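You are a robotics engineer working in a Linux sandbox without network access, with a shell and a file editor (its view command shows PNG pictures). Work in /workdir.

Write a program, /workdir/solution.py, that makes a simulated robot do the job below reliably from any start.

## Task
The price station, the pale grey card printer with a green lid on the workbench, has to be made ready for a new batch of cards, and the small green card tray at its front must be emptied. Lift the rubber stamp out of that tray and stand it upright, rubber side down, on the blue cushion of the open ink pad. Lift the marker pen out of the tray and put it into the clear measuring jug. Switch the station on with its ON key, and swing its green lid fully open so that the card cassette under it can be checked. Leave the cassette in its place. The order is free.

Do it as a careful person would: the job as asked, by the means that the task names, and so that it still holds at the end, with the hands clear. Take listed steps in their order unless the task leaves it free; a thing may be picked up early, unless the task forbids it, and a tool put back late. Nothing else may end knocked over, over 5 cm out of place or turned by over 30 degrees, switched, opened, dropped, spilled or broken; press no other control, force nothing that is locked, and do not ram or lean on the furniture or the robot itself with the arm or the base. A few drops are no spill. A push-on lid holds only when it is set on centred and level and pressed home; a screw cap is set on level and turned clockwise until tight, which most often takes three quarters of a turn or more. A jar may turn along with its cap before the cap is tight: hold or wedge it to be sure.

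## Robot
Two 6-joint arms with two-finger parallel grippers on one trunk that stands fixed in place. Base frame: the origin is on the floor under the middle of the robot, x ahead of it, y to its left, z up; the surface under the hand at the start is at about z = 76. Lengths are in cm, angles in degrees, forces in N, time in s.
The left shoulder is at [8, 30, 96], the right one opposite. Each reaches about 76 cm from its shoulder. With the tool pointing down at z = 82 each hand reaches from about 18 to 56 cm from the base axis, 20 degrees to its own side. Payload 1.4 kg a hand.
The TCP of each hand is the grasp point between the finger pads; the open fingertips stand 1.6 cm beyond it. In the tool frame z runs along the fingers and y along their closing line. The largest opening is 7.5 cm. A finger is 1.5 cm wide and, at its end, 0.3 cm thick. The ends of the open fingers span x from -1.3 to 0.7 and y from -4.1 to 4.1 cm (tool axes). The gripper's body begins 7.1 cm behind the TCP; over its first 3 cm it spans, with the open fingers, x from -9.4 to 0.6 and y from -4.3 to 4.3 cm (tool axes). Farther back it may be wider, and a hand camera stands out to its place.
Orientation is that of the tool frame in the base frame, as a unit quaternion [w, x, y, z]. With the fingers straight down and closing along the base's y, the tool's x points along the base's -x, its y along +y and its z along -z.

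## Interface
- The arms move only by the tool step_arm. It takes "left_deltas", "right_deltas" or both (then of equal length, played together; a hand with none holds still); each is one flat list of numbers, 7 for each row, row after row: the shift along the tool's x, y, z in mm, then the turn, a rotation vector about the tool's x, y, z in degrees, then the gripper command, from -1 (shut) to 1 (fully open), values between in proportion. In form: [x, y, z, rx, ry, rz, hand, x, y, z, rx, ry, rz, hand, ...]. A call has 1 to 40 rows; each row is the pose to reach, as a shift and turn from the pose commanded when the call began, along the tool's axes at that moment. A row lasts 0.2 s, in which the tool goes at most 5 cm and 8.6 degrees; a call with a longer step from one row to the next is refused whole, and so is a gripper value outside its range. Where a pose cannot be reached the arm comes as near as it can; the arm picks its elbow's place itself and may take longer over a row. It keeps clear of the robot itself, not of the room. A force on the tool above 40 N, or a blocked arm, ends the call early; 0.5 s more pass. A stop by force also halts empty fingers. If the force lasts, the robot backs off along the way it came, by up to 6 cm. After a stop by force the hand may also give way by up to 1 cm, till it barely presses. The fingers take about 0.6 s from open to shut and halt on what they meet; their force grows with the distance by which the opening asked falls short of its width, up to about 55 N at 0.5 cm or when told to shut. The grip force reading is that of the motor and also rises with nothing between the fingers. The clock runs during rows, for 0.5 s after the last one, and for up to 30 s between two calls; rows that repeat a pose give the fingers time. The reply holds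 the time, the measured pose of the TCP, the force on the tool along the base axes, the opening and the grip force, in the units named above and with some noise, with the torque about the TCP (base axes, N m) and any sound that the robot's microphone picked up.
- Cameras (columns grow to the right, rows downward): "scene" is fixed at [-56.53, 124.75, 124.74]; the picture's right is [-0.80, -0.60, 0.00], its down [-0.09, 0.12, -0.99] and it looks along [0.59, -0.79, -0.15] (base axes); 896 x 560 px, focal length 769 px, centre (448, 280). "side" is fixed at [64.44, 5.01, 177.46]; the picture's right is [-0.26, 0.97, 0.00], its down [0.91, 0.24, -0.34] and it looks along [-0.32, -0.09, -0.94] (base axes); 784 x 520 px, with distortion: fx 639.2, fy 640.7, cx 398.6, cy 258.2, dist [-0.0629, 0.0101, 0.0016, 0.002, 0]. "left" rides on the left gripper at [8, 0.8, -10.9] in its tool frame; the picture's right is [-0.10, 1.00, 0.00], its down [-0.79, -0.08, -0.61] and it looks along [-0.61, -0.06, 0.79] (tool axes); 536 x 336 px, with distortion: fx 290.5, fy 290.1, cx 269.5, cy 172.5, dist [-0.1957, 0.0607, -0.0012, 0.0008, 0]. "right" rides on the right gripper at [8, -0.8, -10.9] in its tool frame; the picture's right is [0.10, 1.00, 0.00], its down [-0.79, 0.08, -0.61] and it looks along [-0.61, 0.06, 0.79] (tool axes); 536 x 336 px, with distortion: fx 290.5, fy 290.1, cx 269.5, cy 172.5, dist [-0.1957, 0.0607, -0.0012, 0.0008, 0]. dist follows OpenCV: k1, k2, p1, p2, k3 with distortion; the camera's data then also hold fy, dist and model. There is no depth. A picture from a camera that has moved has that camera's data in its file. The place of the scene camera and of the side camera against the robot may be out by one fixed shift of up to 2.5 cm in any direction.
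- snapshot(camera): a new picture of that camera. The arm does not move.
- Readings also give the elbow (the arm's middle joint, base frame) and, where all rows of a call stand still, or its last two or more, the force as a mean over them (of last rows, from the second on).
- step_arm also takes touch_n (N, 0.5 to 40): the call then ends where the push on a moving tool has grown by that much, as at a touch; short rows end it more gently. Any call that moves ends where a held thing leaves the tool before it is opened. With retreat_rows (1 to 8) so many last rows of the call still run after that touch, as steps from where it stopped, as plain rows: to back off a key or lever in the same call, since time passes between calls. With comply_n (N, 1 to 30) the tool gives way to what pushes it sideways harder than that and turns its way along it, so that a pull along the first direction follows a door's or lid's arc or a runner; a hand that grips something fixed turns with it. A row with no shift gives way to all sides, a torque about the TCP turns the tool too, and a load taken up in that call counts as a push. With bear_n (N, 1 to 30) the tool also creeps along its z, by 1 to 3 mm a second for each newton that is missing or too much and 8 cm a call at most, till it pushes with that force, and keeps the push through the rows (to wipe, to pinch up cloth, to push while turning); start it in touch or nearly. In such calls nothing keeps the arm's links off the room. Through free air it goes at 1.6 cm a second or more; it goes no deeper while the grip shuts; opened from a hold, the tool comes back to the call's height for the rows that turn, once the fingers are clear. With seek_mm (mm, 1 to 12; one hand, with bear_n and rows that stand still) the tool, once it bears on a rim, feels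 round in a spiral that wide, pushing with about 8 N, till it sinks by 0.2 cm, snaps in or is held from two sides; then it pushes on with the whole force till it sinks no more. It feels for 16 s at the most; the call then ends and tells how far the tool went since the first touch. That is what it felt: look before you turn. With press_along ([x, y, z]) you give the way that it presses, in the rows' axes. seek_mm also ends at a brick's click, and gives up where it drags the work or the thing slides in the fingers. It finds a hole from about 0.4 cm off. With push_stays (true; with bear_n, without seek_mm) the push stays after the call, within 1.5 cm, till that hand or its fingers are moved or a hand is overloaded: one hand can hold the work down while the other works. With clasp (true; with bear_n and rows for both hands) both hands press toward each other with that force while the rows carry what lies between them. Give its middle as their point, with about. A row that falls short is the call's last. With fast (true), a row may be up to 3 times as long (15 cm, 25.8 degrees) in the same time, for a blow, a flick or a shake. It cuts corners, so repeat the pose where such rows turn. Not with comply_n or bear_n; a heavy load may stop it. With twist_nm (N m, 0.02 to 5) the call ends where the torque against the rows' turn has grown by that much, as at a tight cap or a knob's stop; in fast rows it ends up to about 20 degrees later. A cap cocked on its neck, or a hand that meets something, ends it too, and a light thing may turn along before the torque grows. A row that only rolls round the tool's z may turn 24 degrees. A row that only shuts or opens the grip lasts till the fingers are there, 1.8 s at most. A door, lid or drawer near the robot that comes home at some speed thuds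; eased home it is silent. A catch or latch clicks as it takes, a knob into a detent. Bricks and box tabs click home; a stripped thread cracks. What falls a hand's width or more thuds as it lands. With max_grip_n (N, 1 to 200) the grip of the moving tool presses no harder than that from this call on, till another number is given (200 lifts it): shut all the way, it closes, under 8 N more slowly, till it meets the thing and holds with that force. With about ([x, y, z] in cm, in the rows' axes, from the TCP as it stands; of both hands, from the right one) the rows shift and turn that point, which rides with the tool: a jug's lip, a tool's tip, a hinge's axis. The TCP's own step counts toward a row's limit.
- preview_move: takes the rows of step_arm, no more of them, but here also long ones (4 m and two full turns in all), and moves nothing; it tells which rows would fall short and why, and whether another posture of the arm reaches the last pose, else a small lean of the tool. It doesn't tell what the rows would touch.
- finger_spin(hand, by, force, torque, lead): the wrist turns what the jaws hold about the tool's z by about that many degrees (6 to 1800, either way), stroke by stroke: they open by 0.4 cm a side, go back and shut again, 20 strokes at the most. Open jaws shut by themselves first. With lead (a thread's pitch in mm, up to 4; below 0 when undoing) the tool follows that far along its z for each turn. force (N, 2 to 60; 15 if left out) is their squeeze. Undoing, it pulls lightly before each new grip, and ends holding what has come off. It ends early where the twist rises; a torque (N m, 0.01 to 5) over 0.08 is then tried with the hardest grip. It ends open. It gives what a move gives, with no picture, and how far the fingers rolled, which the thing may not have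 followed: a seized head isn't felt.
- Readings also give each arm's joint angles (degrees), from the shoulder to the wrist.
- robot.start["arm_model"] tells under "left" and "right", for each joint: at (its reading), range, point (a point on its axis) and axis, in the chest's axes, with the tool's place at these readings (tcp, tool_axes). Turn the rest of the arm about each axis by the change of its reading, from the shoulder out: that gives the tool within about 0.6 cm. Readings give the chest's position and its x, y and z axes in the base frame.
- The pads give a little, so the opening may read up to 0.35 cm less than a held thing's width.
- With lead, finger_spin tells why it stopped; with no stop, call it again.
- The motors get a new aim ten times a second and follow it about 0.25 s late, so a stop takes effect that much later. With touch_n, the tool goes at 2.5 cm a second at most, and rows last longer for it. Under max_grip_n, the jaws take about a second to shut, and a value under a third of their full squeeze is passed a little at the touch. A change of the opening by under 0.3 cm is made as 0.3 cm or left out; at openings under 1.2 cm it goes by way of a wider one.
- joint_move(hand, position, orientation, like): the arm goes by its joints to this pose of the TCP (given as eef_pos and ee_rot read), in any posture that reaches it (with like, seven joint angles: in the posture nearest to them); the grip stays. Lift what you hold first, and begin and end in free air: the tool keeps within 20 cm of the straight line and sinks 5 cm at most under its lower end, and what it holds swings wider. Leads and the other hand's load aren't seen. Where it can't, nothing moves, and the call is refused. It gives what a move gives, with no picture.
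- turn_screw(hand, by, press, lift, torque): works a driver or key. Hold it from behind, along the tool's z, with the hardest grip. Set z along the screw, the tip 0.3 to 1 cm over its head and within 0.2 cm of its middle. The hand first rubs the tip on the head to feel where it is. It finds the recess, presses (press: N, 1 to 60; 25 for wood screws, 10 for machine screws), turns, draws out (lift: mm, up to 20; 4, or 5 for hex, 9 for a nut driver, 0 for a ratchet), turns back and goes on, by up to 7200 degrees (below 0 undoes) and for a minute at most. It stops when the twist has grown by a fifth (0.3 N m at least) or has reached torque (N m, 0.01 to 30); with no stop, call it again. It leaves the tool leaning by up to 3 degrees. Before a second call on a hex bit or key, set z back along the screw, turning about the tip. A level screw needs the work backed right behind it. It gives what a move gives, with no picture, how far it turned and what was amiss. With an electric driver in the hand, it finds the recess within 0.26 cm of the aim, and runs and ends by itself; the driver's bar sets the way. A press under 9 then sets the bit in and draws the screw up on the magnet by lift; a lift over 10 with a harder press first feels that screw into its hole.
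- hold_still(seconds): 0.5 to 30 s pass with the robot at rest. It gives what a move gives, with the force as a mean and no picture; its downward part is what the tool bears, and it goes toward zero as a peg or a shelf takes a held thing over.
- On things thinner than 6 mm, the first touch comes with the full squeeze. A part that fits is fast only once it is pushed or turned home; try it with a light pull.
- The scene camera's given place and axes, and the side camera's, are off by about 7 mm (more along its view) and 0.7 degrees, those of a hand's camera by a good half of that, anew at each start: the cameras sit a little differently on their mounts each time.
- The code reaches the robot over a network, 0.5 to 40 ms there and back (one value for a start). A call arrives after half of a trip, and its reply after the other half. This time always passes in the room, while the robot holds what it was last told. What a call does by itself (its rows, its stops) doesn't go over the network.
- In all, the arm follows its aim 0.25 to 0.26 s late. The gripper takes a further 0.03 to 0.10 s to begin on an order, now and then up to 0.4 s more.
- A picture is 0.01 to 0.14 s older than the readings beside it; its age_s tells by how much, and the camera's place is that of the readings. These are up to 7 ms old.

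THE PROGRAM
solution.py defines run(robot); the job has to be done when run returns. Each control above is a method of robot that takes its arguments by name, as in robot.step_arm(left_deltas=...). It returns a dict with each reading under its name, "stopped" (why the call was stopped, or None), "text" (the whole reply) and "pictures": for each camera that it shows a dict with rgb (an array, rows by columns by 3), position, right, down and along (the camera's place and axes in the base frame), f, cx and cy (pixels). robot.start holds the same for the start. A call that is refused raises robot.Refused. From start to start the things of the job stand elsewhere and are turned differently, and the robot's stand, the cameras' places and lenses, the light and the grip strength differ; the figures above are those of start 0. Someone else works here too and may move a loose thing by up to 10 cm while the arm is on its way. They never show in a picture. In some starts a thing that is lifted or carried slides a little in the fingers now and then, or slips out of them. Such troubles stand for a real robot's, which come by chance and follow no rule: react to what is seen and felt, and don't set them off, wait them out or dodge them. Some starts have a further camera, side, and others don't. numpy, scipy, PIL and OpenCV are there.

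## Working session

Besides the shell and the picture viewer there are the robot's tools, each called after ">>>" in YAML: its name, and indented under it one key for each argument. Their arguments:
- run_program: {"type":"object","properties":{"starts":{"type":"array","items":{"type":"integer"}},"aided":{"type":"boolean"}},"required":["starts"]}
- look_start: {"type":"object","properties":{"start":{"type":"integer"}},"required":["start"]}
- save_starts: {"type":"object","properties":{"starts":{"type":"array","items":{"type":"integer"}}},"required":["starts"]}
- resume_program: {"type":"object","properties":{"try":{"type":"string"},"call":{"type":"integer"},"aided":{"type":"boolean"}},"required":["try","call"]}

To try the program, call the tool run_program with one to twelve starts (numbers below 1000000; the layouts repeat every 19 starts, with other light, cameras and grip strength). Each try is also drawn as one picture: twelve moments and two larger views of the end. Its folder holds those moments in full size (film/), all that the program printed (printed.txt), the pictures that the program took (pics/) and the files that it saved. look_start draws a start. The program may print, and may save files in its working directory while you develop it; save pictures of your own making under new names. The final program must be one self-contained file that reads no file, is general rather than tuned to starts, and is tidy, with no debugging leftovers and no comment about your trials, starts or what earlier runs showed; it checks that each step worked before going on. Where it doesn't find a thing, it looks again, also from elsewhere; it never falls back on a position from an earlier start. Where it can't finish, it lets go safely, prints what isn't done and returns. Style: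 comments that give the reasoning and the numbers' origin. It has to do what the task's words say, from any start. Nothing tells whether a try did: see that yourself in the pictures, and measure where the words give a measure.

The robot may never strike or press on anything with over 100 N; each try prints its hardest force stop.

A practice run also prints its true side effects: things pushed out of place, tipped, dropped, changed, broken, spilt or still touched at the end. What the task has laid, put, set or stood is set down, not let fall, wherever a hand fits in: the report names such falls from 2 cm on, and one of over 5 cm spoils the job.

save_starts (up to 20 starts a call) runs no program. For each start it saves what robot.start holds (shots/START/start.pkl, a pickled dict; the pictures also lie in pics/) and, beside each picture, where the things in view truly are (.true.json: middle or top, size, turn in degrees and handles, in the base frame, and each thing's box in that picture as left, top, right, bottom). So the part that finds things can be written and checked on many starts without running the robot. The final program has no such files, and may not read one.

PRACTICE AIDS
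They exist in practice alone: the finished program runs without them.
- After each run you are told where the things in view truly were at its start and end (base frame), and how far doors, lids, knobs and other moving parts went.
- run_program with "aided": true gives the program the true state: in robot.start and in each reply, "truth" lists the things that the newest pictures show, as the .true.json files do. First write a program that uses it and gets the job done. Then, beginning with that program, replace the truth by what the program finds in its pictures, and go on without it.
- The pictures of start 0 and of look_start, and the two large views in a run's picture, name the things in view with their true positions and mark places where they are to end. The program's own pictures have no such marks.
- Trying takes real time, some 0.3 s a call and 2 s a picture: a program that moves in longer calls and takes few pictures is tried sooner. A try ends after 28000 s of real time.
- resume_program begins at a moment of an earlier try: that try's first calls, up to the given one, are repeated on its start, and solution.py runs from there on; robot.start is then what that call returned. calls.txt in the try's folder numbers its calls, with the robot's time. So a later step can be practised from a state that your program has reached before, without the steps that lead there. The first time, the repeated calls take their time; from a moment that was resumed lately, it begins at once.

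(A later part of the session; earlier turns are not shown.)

```bash
cd /workdir; cat src/25_shapes.py src/40_world.py
```

```text
# --------------------------------------------------------------------------------------------------
# Shapes, as measured on the things themselves
# --------------------------------------------------------------------------------------------------
TIPS = (0.07, 0, 1.6)  # the middle of the shut fingers' end, in the tool's frame
CAMERA = np.array([8, 0, -10.9])  # the hand's camera, likewise
WRIST = np.array([-4.4, 0, -16.6])  # where the last two joints' axes meet, likewise
# The wrist's two motors, from that point: x out along the last axis but one, z toward the forearm.
MOTORS = np.vstack([lathe((5, 3.3), (9.3, 3.3), along=X, sides=6), box(5, 9.3, -2, 2, 4, 4), box(-3.5, 3.5, -4.5, 4.5, 5, 10.5)])


def finger(side, opening):
    """A finger's corners in the tool's frame, as four cross-sections from tip to root; side is +1 or -1."""
    sections = [(1.6, -0.5, 0.28), (-1.09, -2.54, 0.76), (-3.5, -4.37, 1.76), (-5.5, -5.9, 2.6)]  # z, back, thickness
    corners = np.array([[(back, 0, z), (0.65, 0, z), (0.65, thickness, z)] for z, back, thickness in sections])
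    return (corners + Y * opening / 2) * (1, side, 1)


def fingertip(tilt):
    """The lowest corner of the fingertips of a hand tilted by so much."""
    return np.array([0.65 if tilt >= 0 else -0.5, 0, 1.6])


def hand_points(opening):
    """Points on the hand's surface, in the tool's frame: fingers, body, camera and shaft."""
    fingers = [np.linspace(near, far, 3, endpoint=False).reshape(-1, 3)
               for side in (1, -1) for near, far in itertools.pairwise(finger(side, opening)[:, ::2])]
    body = list(itertools.product((-9.4, -4.4, 0.6), (-5.5, -2, 2, 5.5), (-7.1,)))
    camera = box(6.6, 10.4, -2.3, 2.3, -13.3, -9.7)
    shaft = lathe((-12, 3.5), (-18, 3.5), at=(-4.4, 0, 0), sides=6)
    return np.vstack([*fingers, body, camera, [(3.5, 0, -12)], shaft])


# The station's origin is on the bench under the middle between its keys; x runs to its back.
STATION = [
    Part(box(-1.75, 1.2, 0.15, 4.27, 12.68, 12.68), DARK, 0.1),  # green ON label
    Part(box(-1.75, 1.2, -4.27, -0.15, 12.68, 12.68), DARK, 0.1),  # red PRINT label
    Part(lathe((12.65, 1.3), at=(0, 6, 0)), DARK, 0.1),  # ON key
    Part(lathe((12.65, 1.3), at=(0, -6, 0)), DARK, 0.1),  # PRINT key
    Part(box(-9.54, -2.2, -6.13, 6.13, 2.08, 3.07), DARK, 0.1),  # tray
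    Part(box(2.88, 11.5, -6.9, 6.9, 13.45, 13.85), DARK, 0.1),  # lid
    Part(box(12.53, 12.53, -7.12, 7.12, 14.27, 17.96), DARK, 0.1),  # display
]
FRONT = STATION[:5]  # what looks the same when the lid is up
DECK = Pose(12.6 * Z)
ON_LABEL, ON_KEY = (-0.3, 2.2, 12.68), np.array([0, 6, 12.65])
TRAY, TRAY_FLOOR = (-7, 0, 4), 2.4
SCREEN = np.stack(np.meshgrid(12.53, np.linspace(-6, 6, 80), np.linspace(14.7, 17.5, 20)), -1)[:, 0]
LID = [Part(box(2.76, 11.85, -7, 7, 13.6, 13.62), GREEN, 0.1)]  # its inside, which shows when it is up
HINGE, LID_STOP = np.array([11.6, 0, 13.7]), 92
LID_INSIDE = (4.7, 0, 13.35)  # where the lid is pushed: 1.8 cm behind its edge, so that the fingers cannot slip over it


def lid(angle):
    """The pose of the lid in the station's frame."""
    return Pose.pinned(HINGE, HINGE, rot(Y, angle))


class Thing:
    """A loose thing: how it looks, how it may rest, and how much room it takes."""
    name = ""
    parts = []
    rests = []  # poses in which it can lie on a plane at height 0
    spot = (0, 0, 0)  # the point behind the middle of its coloured patch
    turns = ()  # the turns about the vertical that are worth trying
    twins = [Pose()]  # the turns after which it looks the same
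    slack = (1, 1, 0.3, 1, 1, 8)
    spread = 0.7  # how far a guess may be from the thing
    share, length = 0.65, 14  # a sighting needs this share of the visible outline, and so many cm of it
    distance = 26  # from which a camera sees it well

    @property
    def points(self):
        return np.vstack([part.points for part in self.parts])

    @property
    def corners(self):
        """A few points that span it, for the question of where it has room."""
        low, high = self.points.min(0), self.points.max(0)
        return np.array(list(itertools.product(*np.linspace(low, high, 3).T)))

    def guesses(self, view, ground, fallen):
        """Poses at the view's patches of the thing's colour; ground(place) is the height that bears it there."""
        for pixel, rest, height in itertools.product(view.blobs(self.colour), self.rests, (0, Pad.top, TRAY_FLOOR)):
            place = view.onto(pixel, TABLE + height + rest(self.spot)[2])
            if place is not None and (ground(place) == height or fallen and ground(place) is not None):
                yield from (Pose.pinned(self.spot, place, rot(Z, yaw) @ rest.R) for yaw in self.turns)

    def plain(self, pose):
        """The usual one among the poses that look alike."""
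        return pose

    def telling(self, view):
        """The part of a view in which the thing's outline can be told."""
        return view

    def believes(self, seen, view):
        """Far off, an outline is so few pixels that other things fit it too."""
        near = norm(seen.pose.p - view.camera.p) < 2 * self.distance
        return near and seen.share >= self.share and seen.length >= self.length


class Pen(Thing):
    """Its origin is its middle; x runs to its cap."""
    name = "marker pen"
    radius, end = 0.85, 6.75
    width, opening = 2 * radius, 4.5
    parts = [Part(lathe((2.0, 0.92), (end, 0.75), along=X), RED, 0.25),  # cap
             Part(lathe((-6.0, 0.84), (1.85, 0.84), along=X), WHITE, 0.1),  # barrel
             Part(lathe((-end, 0.81), (-6.0, 0.81), along=X), RED, 0.25)]  # end plug
    rests, spot, turns = [Pose(radius * Z)], (4.3, 0, 0), range(0, 360, 6)

    @staticmethod
    def colour(red, green, blue):
        return (red - green > 0.55) & (blue - green > -0.1)

    def plain(self, pose):
        """Rolled so that its y is level."""
        return Pose(pose.p, rot(Z, pose.yaw) @ rot(Y, -np.degrees(np.arcsin(pose.R[2, 0]))))

    def obstacles(self, pose):
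        return [block(pose, -self.end, self.end, -1, 1, -1, 1)]

    def grips(self, pose):
        """Across the barrel, with the lower corner of the fingertips 0.7 cm under its axis.

        Only a hand that holds one end, and leans toward the other, can stand it on the jug's floor.
        """
        stances = [(5.0, -33, 0), (5.0, -26, 0.1), (-3.0, 20, 0.05), (-3.0, 35, 0.1), (0, 15, 0), (0, 0, 0), (3.0, 10, 0.1)]
        return [(Pose.pinned(fingertip(tilt), (facing * along, 0, -0.7), pointing(tilt, 90 - 90 * facing)), cost)
                for facing in (1, -1) for along, tilt, cost in stances]


class Stamp(Thing):
    """Its origin is the middle of its rubber; x runs along its block and z up its handle."""
    name = "rubber stamp"
    knob = 6.22
    width, opening = 3.1, 6.5
    parts = [Part(np.vstack([box(-3.15, 3.15, -1.15, 1.15, 0.45, 1.65), box(-2.85, 2.85, -1.45, 1.45, 0.45, 1.65)]), WARM, 0.08),
             Part(lathe((1.65, 1.1), (3.5, 0.62)), WARM, 0.08),  # the neck, which narrows and widens again
             Part(lathe((3.5, 0.62), (5.6, 1.38)), WARM, 0.08),
             Part(lathe(*zip(knob + 1.53 * np.sin(np.linspace(-1.5, 1.5, 13)), 1.55 * np.cos(np.linspace(-1.5, 1.5, 13)))), WARM, 0.08)]
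    rests = [Pose(), Pose(1.5 * Z, rot(X, 90)), Pose(3.4 * Z, rot(Y, 108))]  # upright, on a side, on an end and the knob
    spot, turns, spread = (0, 0, 3.3), range(0, 360, 15), 2.1  # its patch may be the knob or the block alone
    twins = [Pose(), Pose(R=rot(Z, 180))]

    @staticmethod
    def colour(red, green, blue):
        return (red - blue > 0.2) & (red - green < 0.45) & (red - green > 0.06) & (red - blue < 0.9)

    def obstacles(self, pose):
        return [block(pose, -3.2, 3.2, -1.6, 1.6, 0, 2), block(pose, -1.5, 1.5, -1.5, 1.5, 0, 7.8)]

    def grips(self, pose):
        """By the knob: from any side if it stands, and across the handle, clear of the bench, if it lies."""
        if lean(pose) < 45:
            return [(Pose.pinned((-0.5, 0, 0.1), self.knob * Z, pointing(tilt, yaw)), abs(tilt - 22) / 200)
                    for tilt in (8, 20, 32, 44) for yaw in range(0, 360, 12)]
        knob, handle = pose(self.knob * Z), bearing(pose.R[:, 2])
        return [(pose.inverse @ Pose.pinned(fingertip(tilt), knob - 1.2 * Z, pointing(tilt, handle + way + askew)), abs(askew) / 200)
                for tilt in (-32, -20, 0, 20, 35, 44) for way in (0, 180) for askew in (-30, -15, 0, 15, 30)
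                if tilt >= 0 or way == 0]  # or else the fingers' broad backs would close on the block


class Pad(Thing):
    """Its origin is the middle of its cushion's top; x runs along the cushion."""
    name = "ink pad"
    top = 1.4
    parts = [Part(box(-4.95, 4.95, -3.08, 3.08, 0, 0), BLUE, 0.3)]
    rests, turns = [Pose(top * Z)], range(0, 180, 10)
    slack = (1, 1, 0.2, 0.5, 0.5, 8)

    @staticmethod
    def colour(red, green, blue):
        return (blue - red > 0.7) & (blue - green > 0.4)

    def guesses(self, view, ground, fallen):
        return super().guesses(view, lambda place: None if ground(place) is None else 0, fallen)

    def obstacles(self, pose):
        return [block(pose, -5.6, 5.6, -3.7, 3.7, -self.top, 0.2)]

    @staticmethod
    def has(stamp):
        """Whether a stamp, posed in the pad's frame, stands with all its rubber on the cushion."""
        return lean(stamp) < 10 and (abs(stamp(box(-2.9, 2.9, -1.3, 1.3, 0, 0))[:, :2]) < (4.95, 3.08)).all()


class Jug(Thing):
    """Its origin is on the bench under its axis.  Its wall is milky, so paler than the wood behind."""
    name = "measuring jug"
    height, floor = 14.5, 0.7
    parts = [Part(lathe((0, 5.0), (height, 6.0), sides=36), COOL, 0.04)]
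    slack = (1.5, 1.5, 0.1, 0.3, 0.3, 0.1)
    share, length, spread = 0.55, 20, 3.5
    spot, distance = (0, 0, 5), 34

    def telling(self, view):
        """Only wood shows it: leave out what is far from the wood's colour or brightness."""
        red, green, blue = cv2.split(cv2.blur(np.log(view.rgb), (3, 3)))
        plain = (blue - red > -0.2) & (blue - red < 0.45) & (abs(red + blue - 2 * green) < 0.2)
        light = green - np.median(green[(abs(blue - red) < 0.1) & (view.clear > 0)])
        return view.only(plain & (abs(light) < 0.5))

    def guesses(self, view, ground, fallen):
        """It has no colour of its own, so every place within reach is tried."""
        places = [np.array([x, y, TABLE]) for x in range(24, 81, 7) for y in range(-25, 60, 7)]
        return [Pose(place) for place in places if view.shows(place + Z) and ground(place) is not None]

    def obstacles(self, pose):
        return [tube(pose.p, 5.2, 6.3, TABLE + self.height)]

    def handle(self, pose):
        """The clear handle cannot be seen well, so this is the whole ring that it may be in."""
        return tube(pose.p, 6, 10.2, TABLE + self.height - 1)

    def pens(self, pose):
        """Poses in which a pen leans on the wall, whose inside is 4.8 cm from the axis there, less its radius."""
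        return [Pose.pinned(-upper * Pen.end * X, pose(rot(Z, heading) @ (-back, 0, self.floor + 0.4)),
                            rot(Z, heading) @ rot(Y, np.degrees(np.arcsin((back + 4.8) / (2 * Pen.end))) - 90) @ rot(Z, 90 - 90 * upper))
                for heading in range(0, 360, 15) for back in (0, 2, 4) for upper in (1, -1)]

    def has(self, pen):
        """Whether a pen, posed in the jug's frame, is inside; one lying on the bench is less steep."""
        return norm(pen.p[:2]) < 4.5 and pen.p[2] < 9 and abs(pen.R[2, 0]) > 0.5


PEN, STAMP, PAD, JUG = Pen(), Stamp(), Pad(), Jug()


# --------------------------------------------------------------------------------------------------
# The bench: what stands where, and how a hand gets about without touching it
# --------------------------------------------------------------------------------------------------
class Unfinished(Exception):
    """A step cannot be completed; the text says why."""


class Stuck(Mishap):
    """The robot would not take an arm as far as asked."""


def block(pose, x0, x1, y0, y1, z0, z1):
    """An obstacle, as the function that gives points' distances from it."""
    middle, half = np.array([x0 + x1, y0 + y1, z0 + z1]) / 2, np.array([x1 - x0, y1 - y0, z1 - z0]) / 2

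    def distance(points):
        beyond = abs(pose.inverse(points) - middle) - half
        return norm(beyond.clip(0)) + beyond.max(-1).clip(max=0)
    return distance


def tube(centre, inner, outer, top):
    """An upright tube that ends at the height `top`."""
    def distance(points):
        beside = abs(norm(points[..., :2] - centre[:2]) - (inner + outer) / 2) - (outer - inner) / 2
        above = points[..., 2] - top
        return np.hypot(beside.clip(0), above.clip(0)) + np.maximum(beside, above).clip(max=0)
    return distance


def clearance(clouds, obstacles, floor=0):
    """For each cloud of points, how near it comes to an obstacle or to the height `floor`."""
    return np.min([(clouds[..., 2] - floor).min(1), *(distance(clouds).min(1) for distance in obstacles)], 0)


class Bench:
    """The things' last seen poses, and the two arms that move among them."""

    def __init__(self, robot):
        self.left, self.right = self.arms = Arm(robot, "left"), Arm(robot, "right")
        self.station = None
        self.lid_angle = 0
        self.where = {}

    def other(self, arm):
        return self.left if arm is self.right else self.right

    def ground(self, place):
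        """The height above the bench of what a thing at this place rests on; None where nothing can be."""
        x, y, _ = self.station.inverse(place)
        reached = min(norm((place - arm.chain.points[0])[:2]) for arm in self.arms) < 76
        if not reached or place[0] < 14 or (x > -2 and abs(y) < 9):
            return None
        if -9.6 < x < -2 and abs(y) < 6.2:
            return TRAY_FLOOR
        on_pad = PAD in self.where and (abs(self.where[PAD].inverse(place)[:2]) < (5.5, 3.6)).all()
        return PAD.top if on_pad else 0

    def obstacles(self, but=()):
        """Everything that stands still, `but` for the things that the hand is to touch."""
        found = [block(Pose(), -12, 15, -47, 47, 80, 87.5), tube(np.zeros(3), -9, 9, 200)]  # the robot's plate and post
        found += [tube(arm.chain.points[0], -5, 5, 100) for arm in self.arms]
        if self.station is None:
            return found + [block(Pose(), 15, 100, -60, 60, 0, TABLE + 19)]  # as tall as the station, anywhere
        # The tray counts as lower than it is, since fingertips have to go into it.
        found += [block(self.station, -9.6, 0, -6.2, 6.2, 0, 1.9), block(self.station, -2.4, 18, -9.2, 9.2, 0, 12.8),
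                  block(self.station, 1.2, 18, -9.2, 9.2, 0, 14.7), block(self.station, 12, 18, -9.2, 9.2, 0, 18.6),
                  block(self.station @ lid(self.lid_angle), 1.2, 11.6, -7, 7, 13.4, 14.7)]
        for thing, pose in self.where.items():
            if thing not in but:
                found += thing.obstacles(pose)
        return found

    def handle(self):
        """The jug's handle as a list of obstacles, which is empty while the jug has not been seen."""
        return [JUG.handle(self.where[JUG])] if JUG in self.where else []

    def free_room(self, arm, tools):
        """For each tool pose, how far an arm's hand and load keep from anything that may be there."""
        return clearance(arm.chain.cloud(tools, arm.points), self.obstacles() + self.handle(), TABLE + 0.5)

    def elbow_room(self, arm, postures):
        """For each posture, the distance to the other arm beyond the 12 cm at which the robot halts both."""
        other = self.other(arm)
        return norm(arm.chain.skeletons(postures)[:, :, None] - other.chain.skeletons(other.angles)).min((1, 2)) - 12

    def way(self, arm, goal):
        """The lowest of a few ways to a pose that keeps 3 cm from everything, as postures."""
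        here = arm.pose
        start, end = arm.angles, arm.chain.solve([goal])[0][0]
        ways = [[end]]
        for lift in (5 * Z, 3 * Z - 5 * X, 10 * Z, 10 * Z - 5 * X, 16 * Z):  # straight up, or also back from the station
            over_start, over_end = arm.chain.solve([here.moved(lift), goal.moved(lift)])[0]
            ways += [[over_start, end], [over_end, end], [over_start, over_end, end]]
        # Leaning back from the shoulder lifts the hand and draws it in; turning there alone gets it past the other arm.
        ways += [[start - back, end - back, end] for back in np.outer((15, 30), (0, 1, 0, 0, 0, 0))]
        ways += [[np.append(end[0], start[1:]), end], [np.append(start[0], end[1:]), end]]

        def shortfall(way):
            postures = arm.sweep(way, 1.5, start)
            room = self.free_room(arm, arm.chain.poses(postures))
            ramp = 0.3 * np.arange(len(room))  # the ends may lie nearer than that, so the need grows from them
            return sum(max(0, (np.minimum(np.minimum(gap[0] + ramp, gap[-1] + ramp[::-1]) - 0.3, 3) - gap).max())
                       for gap in (room, self.elbow_room(arm, postures)))

        return min(ways, key=shortfall)

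    def travel(self, arm, goal):
        """Take the hand to a pose.  A joint's limit may cut a move short, so it is taken up again."""
        for _ in range(3):
            way = self.way(arm, goal)
            arm.follow(way, pace=2.0 if arm.load else 3.0)
            if norm(arm.pose.p - arm.chain.poses(way[-1])[0].p) < 3.5:
                return
        raise Stuck(f"the {arm.hand} arm does not get where it should")

    def view(self, arm):
        """A view from an arm's camera, less what the other hand and the hands' loads hide."""
        view = arm.view()
        view.hide(self.other(arm).pose(hand_points(self.other(arm).opening)))
        for holder in self.arms:
            for part in holder.load.thing.parts if holder.load else ():
                view.hide((holder.pose @ holder.load.grip.inverse)(part.points), margin=8)
        return view

    def look(self, arm, target, distance=30, tilt=15, swing=0):
        """Point an arm's camera at a place, as near to the wished stance as it can, and take a view.

        `swing` turns the line of sight about the place, from the one that starts at the arm's base.
        The place is put 24 degrees off the fingers' direction, in the picture's unhidden upper half,
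        and 10 cm to one side if there is a load in the middle.
        """
        heading, sight = bearing(target - arm.chain.points[0]) + swing, rot(Y, -24) @ Z
        changes = np.array(list(itertools.product((0, 5, 10, 16, 24), range(-20, 31, 10), range(-45, 46, 15),
                                                  (-10, 10) if arm.load else (0,))))
        tools = [Pose.pinned(CAMERA + (distance + farther) * sight + aside * Y, target, pointing(tilt + up, heading + round_))
                 for farther, up, round_, aside in changes]
        postures, joint_room = arm.chain.solve(tools)
        room = np.minimum(self.free_room(arm, tools), self.elbow_room(arm, postures))
        ease = np.minimum(np.minimum(joint_room / 8, room / 3), 1)
        with contextlib.suppress(Stuck):  # a view from nearly there may do as well
            self.travel(arm, tools[np.argmax(ease - norm(changes[:, :3] / (100, 200, 300)))])
        return self.view(arm)

    # ---------------------------------------------------------------------------------- calibration
    def sight_station(self, arm, view):
        """The station's pose in a view, allowing for an arm that still points some degrees wrong."""
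        guesses, tool = [] if self.station is None else [self.station], arm.pose.p
        for pixel in view.blobs(lambda red, green, blue: (green - red > 0.4) & (green > blue)):
            label = view.onto(pixel, TABLE + ON_LABEL[2])
            if label is None:
                continue
            for error in itertools.product((-4, 0, 4), (-4, 0, 4), (0,)):
                place = view.onto(pixel, (tool + turn(error) @ (label - tool))[2])
                guesses += [Pose.pinned(ON_LABEL, place, turn(error) @ rot(Z, yaw)) for yaw in range(-45, 46, 5)]
        parts, length = (FRONT, 40) if self.lid_angle else (STATION, 70)  # half of the whole outline
        fits = [seen for seen in search(view, parts, guesses, (2, 2, 2, 5, 5, 8)) if seen.share > 0.65 and seen.length > length]
        return max(fits, key=lambda seen: seen.share).pose if fits else None

    def adjust(self, sightings):
        """Find the joint errors under which all sightings show one level station in one place."""
        def misses(unknown):
            station = Pose.level(*unknown[12:])
            terms = [unknown[:12] / np.tile((1, 3, 3, 3, 1, 3), 2), [(unknown[14] - TABLE) / 0.3]]
            for arm, readings, seen in sightings:
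                read, true = arm.chain.poses([readings, readings + unknown[:12].reshape(2, 6)[self.arms.index(arm)]])
                shift, rotation = (true @ seen @ DECK).gap_to(station @ DECK)  # the fits are surest about the deck
                terms += [shift / 0.15, rotation / 0.4, (true.p - read.p) / 1.2]  # the fingertips are off by mm only
            return np.concatenate(terms)

        arm, readings, seen = sightings[0]
        first = arm.chain.poses(readings)[0] @ seen
        solution = least_squares(misses, [*np.zeros(12), *first.p, first.yaw]).x
        self.left.errors, self.right.errors = solution[:12].reshape(2, 6)
        self.station = Pose.level(*solution[12:])

    def calibrate(self):
        """Calibrate both cameras and both arms, and find the station on the way."""
        pictures = {arm: [arm.reply["pictures"][arm.hand]] for arm in self.arms}
        for arm in self.arms:
            # Straight up first: the fingers begin low, perhaps even within the jug.
            arm.slide(Pose((*arm.pose.p[:2], TABLE + 24), arm.pose.R), pace=2)
            pictures[arm].append(arm.picture())
        sightings = []
        for arm in (self.right, self.left):
            inward = -np.sign(arm.chain.points[0][1])
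            self.travel(arm, Pose((32, -14 * inward, TABLE + 25), pointing(3, 55 * inward)))  # over the bench
            arm.calibrate_camera([*pictures[arm], arm.picture()])
            count, places = 0, itertools.cycle([(55, -12), (55, 12), (55, -35), (55, 35)])
            for stance in [(36, 20, 0), (32, 20, -30 * inward), (26, 35, -15 * inward), (38, 10, 15 * inward),
                           (30, 25, 0), (34, 30, -20 * inward), (32, 15, -10 * inward)]:
                target = np.array([*next(places), TABLE + 8]) if self.station is None else self.station((-3, 0, 8))
                seen = self.sight_station(arm, self.look(arm, target, *stance))
                if seen is not None:
                    sightings.append((arm, arm.readings, arm.pose.inverse @ seen))
                    self.adjust(sightings)
                    count += 1
                if count == 3:
                    break
            if not count:
                raise Unfinished(f"the {arm.hand} hand's camera did not find the price station")
            self.park(arm)

    def park(self, arm):
        """Swing an arm out to its own side, high over the bench and out of the other's way."""
        shoulder = arm.chain.points[0]
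        outward = 55 * np.sign(shoulder[1])
        parked = Pose((*(shoulder + 30 * rot(Z, outward) @ X)[:2], TABLE + 27), pointing(25, outward))
        if norm(arm.pose.p - parked.p) > 5:
            self.travel(arm, parked)
```

```bash
cd /workdir; cat src/30_arm.py src/50_job.py
```

```text
# --------------------------------------------------------------------------------------------------
# An arm: kinematics, calibration, motion and its camera
# --------------------------------------------------------------------------------------------------
FULL_OPENING = 7.5
JOINTS = [0, 1, 3, 4, 5, 6]  # the third of the seven listed joints does not exist on this arm
STIFFNESS = np.array([8000, 8000, 8000, 1000, 1000, 1000])  # N cm per radian: the force read against the joints' lag
Load = namedtuple("Load", "thing grip home")  # what a hand holds, the tool's pose in its frame, and where it lay


class Mishap(Exception):
    """Something is not as it was last seen, so the step has to look again and start over."""


class Chain:
    """An arm's kinematics from the robot's own model, for many postures at once."""

    def __init__(self, start, hand):
        model = start["arm_model"][hand]
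        chest = Pose(start["chest position"], upright(np.transpose(start["chest axes"])))
        self.rest = np.array(model["at"])[JOINTS]
        self.low, self.high = np.array(model["range"])[JOINTS].T
        self.points = chest(model["point"])[JOINTS]
        axes = (np.array(model["axis"]) @ chest.R.T)[JOINTS]
        self.axes = axes / norm(axes)[:, None]
        self.tool = chest @ Pose(model["tcp"], upright(np.transpose(model["tool_axes"])))

    def forward(self, angles):
        """For rows of joint angles: the tool's places and axes, and the joints' points and axes."""
        R, p, points, axes = np.tile(np.eye(3), (len(angles), 1, 1)), np.zeros((len(angles), 3)), [], []
        for point, axis, angle in zip(self.points, self.axes, (angles - self.rest).T):
            points.append(R @ point + p)
            axes.append(R @ axis)
            R = R @ rot(axis, angle[:, None, None])
            p = points[-1] - R @ point
        return R @ self.tool.p + p, R @ self.tool.R, np.stack(points, 1), np.stack(axes, 1)

    def poses(self, angles):
        return [Pose(p, R) for p, R in zip(*self.forward(np.atleast_2d(angles))[:2])]

    def skeletons(self, angles):
        """For rows of joint angles: points along the middle of the arm, from the elbow to the fingers and the camera."""
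        p, R, joints, _ = self.forward(np.atleast_2d(angles))
        hand = np.array([(-4.4, 0, -16), (-4.4, 3, -8), (-4.4, -3, -8), (-1.5, 0, -3), (2.5, 0, -12), (8.5, 0, -11.5)])
        return np.hstack([np.linspace(joints[:, 2], joints[:, 3], 5, axis=1), joints[:, 4:5], p[:, None] + hand @ R.transpose(0, 2, 1)])

    def cloud(self, tools, points):
        """For each tool pose: some points of the hand, and the wrist's motors, which stay in the arm's upright plane."""
        p, R = np.array([tool.p for tool in tools]), np.array([tool.R for tool in tools])
        wrist = p + R @ WRIST
        across = np.cross(Z, wrist - self.points[0])
        outward = np.cross(R[..., 2], across)
        axes = np.stack([outward, across, np.cross(outward, across)], 1)
        return np.hstack([p[:, None] + points @ R.transpose(0, 2, 1), wrist[:, None] + MOTORS @ (axes / norm(axes)[..., None])])

    def solve(self, poses):
        """Joint angles for tool poses, and the degrees that they keep from the nearest limit.

        A pose out of reach gets a negative figure that grows with the miss.
        """
        places, axes = np.array([pose.p for pose in poses]), np.array([pose.R for pose in poses])
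        angles = np.tile(self.rest, (len(poses), 1))
        angles[:, 0] += self.axes[0, 2] * (bearing((places - self.points[0]).T) - bearing(self.tool.p - self.points[0]))
        for _ in range(16):  # damped least squares; a radian counts as the hand's length, 20 cm
            p, R, points, ways = self.forward(angles)
            miss = np.hstack([places - p, 20 * np.radians(turn_of(axes @ R.transpose(0, 2, 1)))])
            slopes = np.concatenate([np.cross(ways, p[:, None] - points), 20 * ways], 2)
            step = np.degrees(np.linalg.solve(slopes @ slopes.transpose(0, 2, 1) + np.eye(6), slopes @ miss[..., None]))
            step = step[..., 0] / np.maximum(1, abs(step).max(1) / 30)
            angles = (angles + step).clip(self.low, self.high)
        room = np.minimum(angles - self.low, self.high - angles)
        room[:, 2] -= 10  # a nearly straight elbow has little reach left to correct with
        return angles, np.where(norm(miss) < 0.05, room.min(1), -10 - norm(miss))


class Arm:
    """Poses here are true ones: the joints' readings plus the errors found by calibration."""

    def __init__(self, robot, hand):
        self.robot, self.hand = robot, hand
        self.chain = Chain(robot.start, hand)
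        self.errors = np.zeros(6)  # true joint angles less their readings
        self.mount_error = np.zeros(3)  # true place of the camera less its given one, in the tool's frame
        self.bench = 1.0  # colour of the bench in this camera
        self.grip = 1.0  # the last gripper command
        self.load = None
        self.note(robot.start)
        self.aim = self.angles

    def note(self, reply):
        self.reply = reply
        quaternion = np.roll(reply[f"{self.hand}_ee_rot"], -1)
        self.read = Pose(reply[f"{self.hand}_eef_pos"], Rotation.from_quat(quaternion).as_matrix())
        self.readings = np.array(reply[f"{self.hand}_joint angles"])[JOINTS]
        self.opening = reply[f"{self.hand}_gripper_width"]

    @property
    def angles(self):
        return self.readings + self.errors

    @property
    def pose(self):
        # The joint readings are rounded more coarsely than the pose, so they only give the correction.
        read, true = self.chain.poses([self.readings, self.angles])
        return self.read @ read.inverse @ true

    def sweep(self, postures, pace, origin):
        """Rows that lead by the joints through some postures, at most `pace` cm or twice as many degrees each."""
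        rows = [origin]
        for posture in postures:
            p, R = self.chain.forward(np.linspace(rows[-1], posture, 11))[:2]
            longest = max(norm(np.diff(p, axis=0)).max(), norm(turn_of(R[1:] @ R[:-1].transpose(0, 2, 1))).max() / 2)
            rows += list(np.linspace(rows[-1], posture, int(10 * longest / pace) + 2)[1:])
        return rows

    def follow(self, postures, pace=1.0, onward=False, **options):
        """Run through postures, given as true joint angles.

        The steps are reckoned from where the tool is, and the robot adds them to where it was told
        to be.  So the lead that the soft joints need against sag and friction is carried along.
        With `onward` they are reckoned from the last call's end, which gives up a lead put on by it.
        """
        rows = self.sweep([*postures, postures[-1]], pace, self.aim if onward else self.angles)
        self.aim, poses = rows[-1], self.chain.poses(rows - self.errors)
        for first in range(0, len(poses) - 1, 40):  # a call takes 40 rows
            steps = [poses[first].inverse @ pose for pose in poses[first + 1:first + 41]]
            deltas = [float(value) for step in steps for value in (*10 * step.p, *turn_of(step.R), self.grip)]
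            self.note(self.robot.step_arm(**{f"{self.hand}_deltas": deltas}, **options))
            if self.reply["stopped"]:
                raise Mishap(f"the {self.hand} arm was stopped: {self.reply['stopped']}")
            if "out of reach" in self.reply["text"]:
                break  # the call ended short, so the next one's steps would start from the wrong pose

    def slide(self, goal, pace=1.0):
        """Move the tool along a straight line."""
        here = self.pose
        shift, rotation = here.gap_to(goal)
        count = int(max(norm(shift), norm(rotation) / 2) / pace) + 1
        self.follow(self.chain.solve([here.toward(goal, (i + 1) / count) for i in range(count)])[0], 1.5 * pace)

    def settle(self, goal, within=0.15, at_worst=1.0):
        """Slide to a pose and take up what friction leaves of the way, with 3 cm of lead (6 N) at most."""
        misses = []
        for _ in range(5):
            self.slide(goal)
            shift, rotation = self.pose.gap_to(goal)
            misses.append(shift)
            if norm(misses).sum() > 3 or (norm(shift) < within and norm(rotation) < 10 * within):
                break
        if norm(shift) > at_worst:
            self.slide(self.pose.moved(-sum(misses)))  # give the lead up, or it would put the next move off its way
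            raise Mishap(f"the {self.hand} hand stays {norm(shift):.1f} cm short of its aim")

    def strained(self, force):
        """The posture to ask for so that the tool, held where it is, pushes with a force."""
        p, _, points, axes = self.chain.forward(self.angles[None])
        return self.angles + np.degrees(np.cross(axes[0], p - points[0]) @ force / STIFFNESS)

    def set_opening(self, opening, force=25):
        self.grip = 2 * opening / FULL_OPENING - 1
        self.follow([self.angles], max_grip_n=force)

    def holds(self, width):
        """Whether something of this width is between the fingers; the pads give by 0.35 cm."""
        return -0.7 < self.opening - width < 0.5

    @property
    def emptied(self):
        """Whether the fingers have shut on nothing: the thinnest part of a load is 1.2 cm thick."""
        return self.opening < 0.6

    def wait(self):
        """The arm and the fingers creep on a little after a move."""
        self.note(self.robot.hold_still(seconds=0.5))

    @property
    def points(self):
        """Points on the hand and on its load, in the tool's frame."""
        held = [self.load.grip.inverse(self.load.thing.corners)] if self.load else []
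        return np.vstack([hand_points(self.opening), *held])

    def view_of(self, picture, tips=0):
        """A picture as a view with the gripper left out, but for so many sections of the fingertips."""
        given = Pose(picture["position"], upright(np.transpose([picture[k] for k in ("right", "down", "along")])))
        view = View(picture, self.pose @ Pose(self.mount_error) @ self.read.inverse @ given, self.bench)
        for side in (1, -1):
            for section in range(tips, 3):
                view.hide(self.pose(finger(side, self.opening)[section:section + 2].reshape(-1, 3)))
        view.hide(self.pose(box(-9.4, 0.6, -6.5, 6.5, -6.1, -6.1)))  # the rail that the fingers run on
        return view

    def picture(self):
        self.wait()
        return self.robot.snapshot(camera=self.hand)["pictures"][self.hand]

    def view(self):
        return self.view_of(self.picture())

    def calibrate_camera(self, pictures):
        """Find the camera's place from its view of the open fingers, and the bench's colour.

        The fingers are dark and keep their place in the picture, so the brightest of several
        pictures shows them against a light ground all round.  The last picture is the present one.
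        """
        view = self.view_of({**pictures[-1], "rgb": np.max([picture["rgb"] for picture in pictures], 0)}, tips=2)
        fingers = [Part(finger(side, self.opening)[section:section + 2].reshape(-1, 3), DARK, 0.1)
                   for side in (1, -1) for section in (0, 1)]
        seen = fit([view], fingers, self.pose, slack=(0.5, 0.5, 0.5, 0.01, 0.01, 0.01), reach=16)
        self.mount_error = -self.pose.inverse(seen.pose.p)
        # The top third of the picture is what lies under the hand: mostly bare bench.
        ground = self.view_of(pictures[-1]).rgb[:110, 150:-150].reshape(-1, 3)
        self.bench = np.median(ground[ground.sum(1) > np.median(ground.sum(1))], 0)
        return seen


# --------------------------------------------------------------------------------------------------
# Finding and moving the loose things
# --------------------------------------------------------------------------------------------------
Goal = namedtuple("Goal", "over final cost")  # a thing's pose before it is lowered, and after
Plan = namedtuple("Plan", "worth arm grip stop")  # grip: the tool's pose in the thing's frame; stop: a Goal on the way
HOVER = 4.5  # a hand pauses this far over its work to look: the open fingertips then clear the knob
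LOOSE = (1.5, 1.5, 1.5, 12, 12, 12)  # the slack for fitting a thing that need not lie flat


def resting(pose):
    return Goal(pose.moved(HOVER * Z), pose, 0)


class Mover(Bench):

    def __init__(self, robot):
        super().__init__(robot)
        self.hints = {}  # where to look first for a thing whose pose is not known
        self.fallen = set()  # things that a hand has disturbed without setting them down: they may lie at any slant
        self.failed = []  # tool poses at which a grip did not come about

    def spot(self, thing, view):
        """Whether a view shows a thing; if so, its pose is noted."""
        view, fallen = thing.telling(view), thing in self.fallen
        fits = search(view, thing.parts, thing.guesses(view, self.ground, fallen), LOOSE if fallen else thing.slack, thing.spread)
        if thing is PEN and JUG in self.where and view.shows(self.where[JUG](JUG.spot)):
            fits += search(view, PEN.parts, JUG.pens(self.where[JUG]), (1, 1, 0.5, 8, 8, 8))
        if thing in self.where:
            again = fit([view], thing.parts, self.where[thing], thing.slack)
            fits.append(again._replace(share=again.share + 0.07))  # what was there before needs less proof
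        fits = [seen for seen in fits if thing.believes(seen, view)]
        if fits:
            pose = thing.plain(best(fits).pose)
            self.where[thing] = self.grounded(thing, pose, view) if fallen else pose
        return bool(fits)

    def grounded(self, thing, pose, view):
        """A view tells a slanted thing's distance to about 1 cm only, so slide it along the line of sight till it rests."""
        points = pose(thing.points)
        heights = points[:, 2] - TABLE
        gaps = heights - [self.ground(point) or 0 for point in points]
        gap = np.where(gaps > -1.5, gaps, heights).min()  # a point far under the tray's floor is beside the tray
        sight = pose.p - view.camera.p
        return pose.moved(-gap * sight / sight[2]) if abs(gap) < 1.5 else pose

    def nearer_arm(self, place):
        return min(self.arms, key=lambda arm: norm(place - arm.chain.points[0]))

    def make_way(self, arm):
        """Park the other arm, unless that would carry a load beyond the bench's edge."""
        if not self.other(arm).load:
            self.park(self.other(arm))

    def views_of(self, place, stances, arm=None):
        """Views of a place from a given hand, or else from the nearer one that is free."""
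        arm = arm or min(self.arms, key=lambda arm: (bool(arm.load), arm is not self.nearer_arm(place)))
        self.make_way(arm)
        for stance in stances:
            yield self.look(arm, place, *stance)

    def survey(self):
        """Views of the bench from one place after another, the likeliest first."""
        for x, y, distance, tilt in [(46, 18, 42, 10), (38, -4, 38, 5), (30, 18, 36, -5), (46, 38, 40, 10),
                                     (23, 30, 26, -25), (52, -1, 36, 15), (42, 2, 34, 10), (36, -20, 30, 0),
                                     (60, 22, 34, 20), (30, 42, 32, -5), (50, -28, 32, 10), (24, -28, 26, -25)]:
            yield from self.views_of(np.array([x, y, TABLE + 2]), [(distance, tilt)])

    def find(self, thing, arm=None):
        """Look for a thing where it should be, and then all over the bench.  Gives the view that shows it."""
        place = self.where[thing](thing.spot) if thing in self.where else self.hints.get(thing)
        close = [] if place is None else self.views_of(place, [(thing.distance, 15, 0), (thing.distance + 8, 5, 25)], arm)
        for view in itertools.chain(close, self.survey()):
            if self.spot(thing, view):
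                return view
        raise Unfinished(f"the {thing.name} is nowhere to be seen")

    def clutter(self):
        """An obstacle that stands for all of the front of the bench that is not seen to be bare wood."""
        corner = np.array([10, -40])
        cells = np.dstack([*(np.indices((60, 90)) + corner[:, None, None]), np.full((60, 90), TABLE)])
        bare = np.zeros(cells.shape[:2], bool)
        for view in itertools.islice(self.survey(), 1, 3):
            red, green, blue = np.moveaxis(np.log(cv2.blur(view.colours(view.project(cells)), (2, 2))), -1, 0)
            wood = view.shows(cells) & (abs(red - blue) < 0.15) & (abs(red - green) < 0.1)
            if wood.any():
                bare |= wood & (abs(green - np.median(green[wood])) < 0.6)
        # Closing the small gaps overlooks the stains and knots in the wood.
        bare = cv2.morphologyEx(bare.astype(np.uint8), cv2.MORPH_CLOSE, np.ones((3, 3)))
        room = cv2.distanceTransform(np.pad(bare[1:-1, 1:-1], 1), cv2.DIST_L2, 5)

        def distance(points):
            i, j = np.moveaxis((points[..., :2] - corner).round().astype(int).clip(0, (59, 89)), -1, 0)
            return np.hypot(room[i, j], (points[..., 2] - TABLE - 3).clip(0))  # flat things, up to a sponge's height
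        return distance

    def near_handle(self, clouds):
        """From 0 for a hand 1.5 cm clear of where the jug's handle may be, to 1 for one in its ring."""
        return (1 - clearance(clouds, self.handle()) / 1.5).clip(0, 1)

    def ease(self, arm, thing, over, final, extra=()):
        """How comfortable it is to lower the hand from each tool pose to its partner.

        1 means 12 degrees to the joints' limits and 1.5 cm to everything else; below 0 it is impossible.
        """
        points, obstacles = hand_points(thing.opening), self.obstacles(but=[thing]) + list(extra)
        high, low = arm.chain.cloud(over, points), arm.chain.cloud(final, points)
        ease = np.minimum(clearance(high, obstacles), clearance(low, obstacles)) / 1.5
        body = np.delete(low, np.flatnonzero(points[:, 2] > -3), 1)  # the fingertips are meant to come near the bench
        ease = np.minimum(ease, clearance(body, [], TABLE) / 1.2).clip(max=1)
        for tools in (final, over):
            hopeful = np.flatnonzero(ease > 0)
            if len(hopeful):
                ease[hopeful] = np.minimum(ease[hopeful], arm.chain.solve([tools[i] for i in hopeful])[1] / 12)
        return ease - 0.5 * self.near_handle(low)

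    def worths(self, arm, thing, grips, goals, extra=()):
        """A table of how well an arm serves each goal (columns) with each grip (rows)."""
        pairs = list(itertools.product(grips, goals))
        ease = self.ease(arm, thing, [goal.over @ grip for grip, goal in pairs],
                         [goal.final @ grip for grip, goal in pairs], extra)
        return ease.reshape(len(grips), len(goals)) - [goal.cost for goal in goals]

    def merits(self, thing, pose, goals):
        """For each arm and each grip on a thing that rests like this: a plan worth its best goal."""
        grips, costs = zip(*thing.grips(pose))
        return [Plan(worth, arm, grip, None) for arm in self.arms
                for worth, grip in zip(self.worths(arm, thing, grips, goals).max(1) - costs, grips)]

    def doubted(self, plan, pose):
        """A plan loses worth for each grip like its own that has failed, so that others get their turn."""
        gaps = [(pose @ plan.grip).gap_to(tool) for tool in self.failed]
        return plan._replace(worth=plan.worth - 0.3 * sum(norm(shift) < 3 and norm(rotation) < 20 for shift, rotation in gaps))

    def stops(self, thing, rest, clutter):
        """Bare places where a thing can rest on its way; those with under 4 cm of room round them cost more."""
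        places = [Pose.level(x, y, TABLE, yaw) @ rest
                  for x in range(22, 50, 3) for y in range(-24, 40, 3) for yaw in thing.turns[::3]]
        corners = thing.corners
        room = clearance(np.array([place(corners) for place in places]), self.obstacles(but=[thing]) + [clutter]) / 4
        roomiest = np.argsort(-room, kind="stable")[:max(50, (room > 0.6).sum())]
        return [resting(places[i])._replace(cost=max(0, 1 - room[i])) for i in roomiest]

    def via(self, thing, takes, gives, stops, clutter):
        """The best plan to leave a thing at a stop from which a second lift can take it on."""
        def leg(plans):
            """For each stop, the best of the twelve best plans, worth no more than it is at that stop."""
            top = sorted(plans, key=lambda plan: -plan.worth)[:12]
            top = [plan for plan in top if plan.worth > min(0, top[0].worth - 0.01)]
            table = [self.worths(plan.arm, thing, [plan.grip], stops, [clutter])[0].clip(max=plan.worth) for plan in top]
            return np.max(table, 0), [top[row] for row in np.argmax(table, 0)]

        (first, plans), (second, _) = leg(takes), leg(gives)
        detour = np.array([norm(stop.final.p - self.where[thing].p) for stop in stops])
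        worth = np.minimum(first, second) + (first + second) / 20 - detour / 500 - 0.1
        return plans[worth.argmax()]._replace(worth=worth.max(), stop=stops[worth.argmax()])

    def plan(self, thing, goals):
        """Choose arm and grip to take a thing to a goal, or else to a bare place from which that is easier."""
        def whole(gives):
            return [take._replace(worth=min(take.worth, give.worth)) for take, give in zip(takes, gives)]

        def better(*plans):
            """The first plan that is good enough, and failing that the best."""
            return max(plans, key=lambda plan: min(plan.worth, 0.3))

        pose = self.where[thing]
        takes = [self.doubted(plan, pose) for plan in self.merits(thing, pose, [resting(pose)])]
        gives = self.merits(thing, pose, goals)
        choice = max(whole(gives), key=lambda plan: plan.worth)
        if choice.worth < 0.4:
            clutter = self.clutter()
            rest = min(thing.rests, key=lambda rest: abs(lean(rest) - lean(pose)))
            if rest is not thing.rests[0]:  # it has toppled: stand it up anywhere, after turning it round if need be
                stands = self.stops(thing, thing.rests[0], clutter)
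                gives = self.merits(thing, pose, stands[::len(stands) // 50])
                choice = better(choice, self.via(thing, whole(gives), self.merits(thing, thing.rests[0], goals), stands, clutter))
            choice = better(choice, self.via(thing, takes, gives, self.stops(thing, rest, clutter), clutter))
        if choice.worth < -0.3:
            raise Unfinished(f"no hand can get at the {thing.name} and take it where it belongs")
        return choice

    def take(self, thing, arm, grip):
        """Look at a thing from just above its grip, close the fingers on it and lift it."""
        self.make_way(arm)
        arm.set_opening(thing.opening)
        planned = self.where[thing] @ grip
        self.travel(arm, planned.moved(HOVER * Z))
        spotted = self.spot(thing, self.view(arm))
        self.fallen.add(thing)
        if not spotted:
            raise Mishap(f"the {thing.name} is not under the hand")
        grip = min((other @ grip for other in thing.twins), key=lambda grip: norm((self.where[thing] @ grip).gap_to(planned)[1]))
        tool = self.where[thing] @ grip
        shift, rotation = planned.gap_to(tool)
        if norm(shift) > 2 or norm(rotation) > 12:
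            raise Mishap(f"the {thing.name} has moved")
        self.failed.append(tool)  # until the grip is known to hold
        try:
            arm.settle(tool.moved(2 * Z), within=0.4)
            arm.settle(tool)
            arm.set_opening(0)
            if not arm.holds(thing.width):
                arm.set_opening(thing.opening)
                raise Mishap(f"the fingers missed the {thing.name}")
            self.failed.pop()
            arm.load = Load(thing, grip, self.where.pop(thing))
        finally:
            arm.slide(tool.moved(HOVER * Z))

    def check_load(self, arm):
        """See how the load sits in the fingers now: it may have slid, or turned about their closing line."""
        thing, grip, home = arm.load
        view, tool = arm.view(), arm.pose
        if arm.emptied:
            raise Mishap(f"the {thing.name} has left the fingers")
        for turned in (0, -15, 15, -30, 30):  # the camera tells this turn poorly, so the least one that fits is taken
            seen = fit([view], thing.parts, tool @ Pose(R=rot(Y, turned)) @ grip.inverse, (0.7, 0.15, 0.5, 2, 4, 2), 16, tool)
            if seen.share > 0.6:
                arm.load = Load(thing, seen.pose.inverse @ tool, home)
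                break

    def put(self, arm, goals, target=None):
        """Carry the load over the best of goals(), see that all is still as thought, and set it down."""
        def best_goal(keeping=None):
            """Among good goals, each degree of turn away from the tool pose `keeping` costs 0.01."""
            options, (thing, grip, _) = goals(), arm.load
            worths = self.worths(arm, thing, [grip], options)[0]
            if target and worths.max() < -0.5:
                raise Mishap(f"the {target.name} is out of reach with the {thing.name} held like this")
            if keeping:
                turns = np.array([norm(keeping.gap_to(option.over @ grip)[1]) for option in options])
                worths += (worths > 0.2) * (180 - turns) / 100
            return options[worths.argmax()]

        goal = best_goal()
        for _ in range(5):
            over = goal.over @ arm.load.grip
            self.travel(arm, over)
            if target and not self.spot(target, self.view(arm)):
                # The arms disagree by up to 1.5 cm.  The jug's mouth forgives that; for the cushion, the holder has to look.
                self.find(target, arm if target is PAD else None)
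                self.make_way(arm)
                self.travel(arm, over)
            self.check_load(arm)
            goal = best_goal(over)
            shift, rotation = over.gap_to(goal.over @ arm.load.grip)
            if norm(shift) < 4 and norm(rotation) < 35:
                return self.lower(arm, goal)
        raise Mishap(f"the {arm.load.thing.name} cannot be brought over its place")

    def lower(self, arm, goal):
        """The arm gives 2 N per cm, so going 0.7 cm too deep sets a thing down for sure and does no harm."""
        thing, grip, _ = arm.load
        over, final = goal.over @ grip, goal.final @ grip
        arm.settle(over, within=0.4)
        arm.settle(final.moved(Z), within=0.2, at_worst=3)  # if it has slid in the fingers, it is down already
        arm.slide(final.moved(-0.7 * Z), pace=0.5)
        arm.set_opening(thing.opening)
        arm.load, self.where[thing] = None, goal.final
        self.fallen.discard(thing)
        arm.slide(final.moved(2 * Z))
        arm.slide(over.moved(2 * Z))

    def carry(self, thing, target, goals):
        """One lift of a thing: to its target, or to a place from which the next lift gets it there."""
        plan = self.plan(thing, goals())
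        self.take(thing, plan.arm, plan.grip)
        if plan.stop:
            self.put(plan.arm, lambda: [plan.stop])
        else:
            self.put(plan.arm, goals, target)

    def arrived(self, thing, target):
        """Find a thing and its target anew, in one view if it shows both, and tell whether it is in place."""
        if not self.spot(target, self.find(thing)):
            self.find(target)
        self.fallen.discard(thing)
        return target.has(self.where[target].inverse @ self.where[thing])

    def free_hands(self):
        """After a mishap, a load goes back to where it lay; one that is gone is sought under the hand."""
        for arm in self.arms:
            if arm.load:
                arm.wait()
                thing, grip, home = arm.load
                if arm.emptied:
                    arm.load, self.hints[thing] = None, np.array([*(arm.pose @ grip.inverse).p[:2], TABLE + 2])
                else:
                    self.put(arm, lambda: [resting(home)])
```

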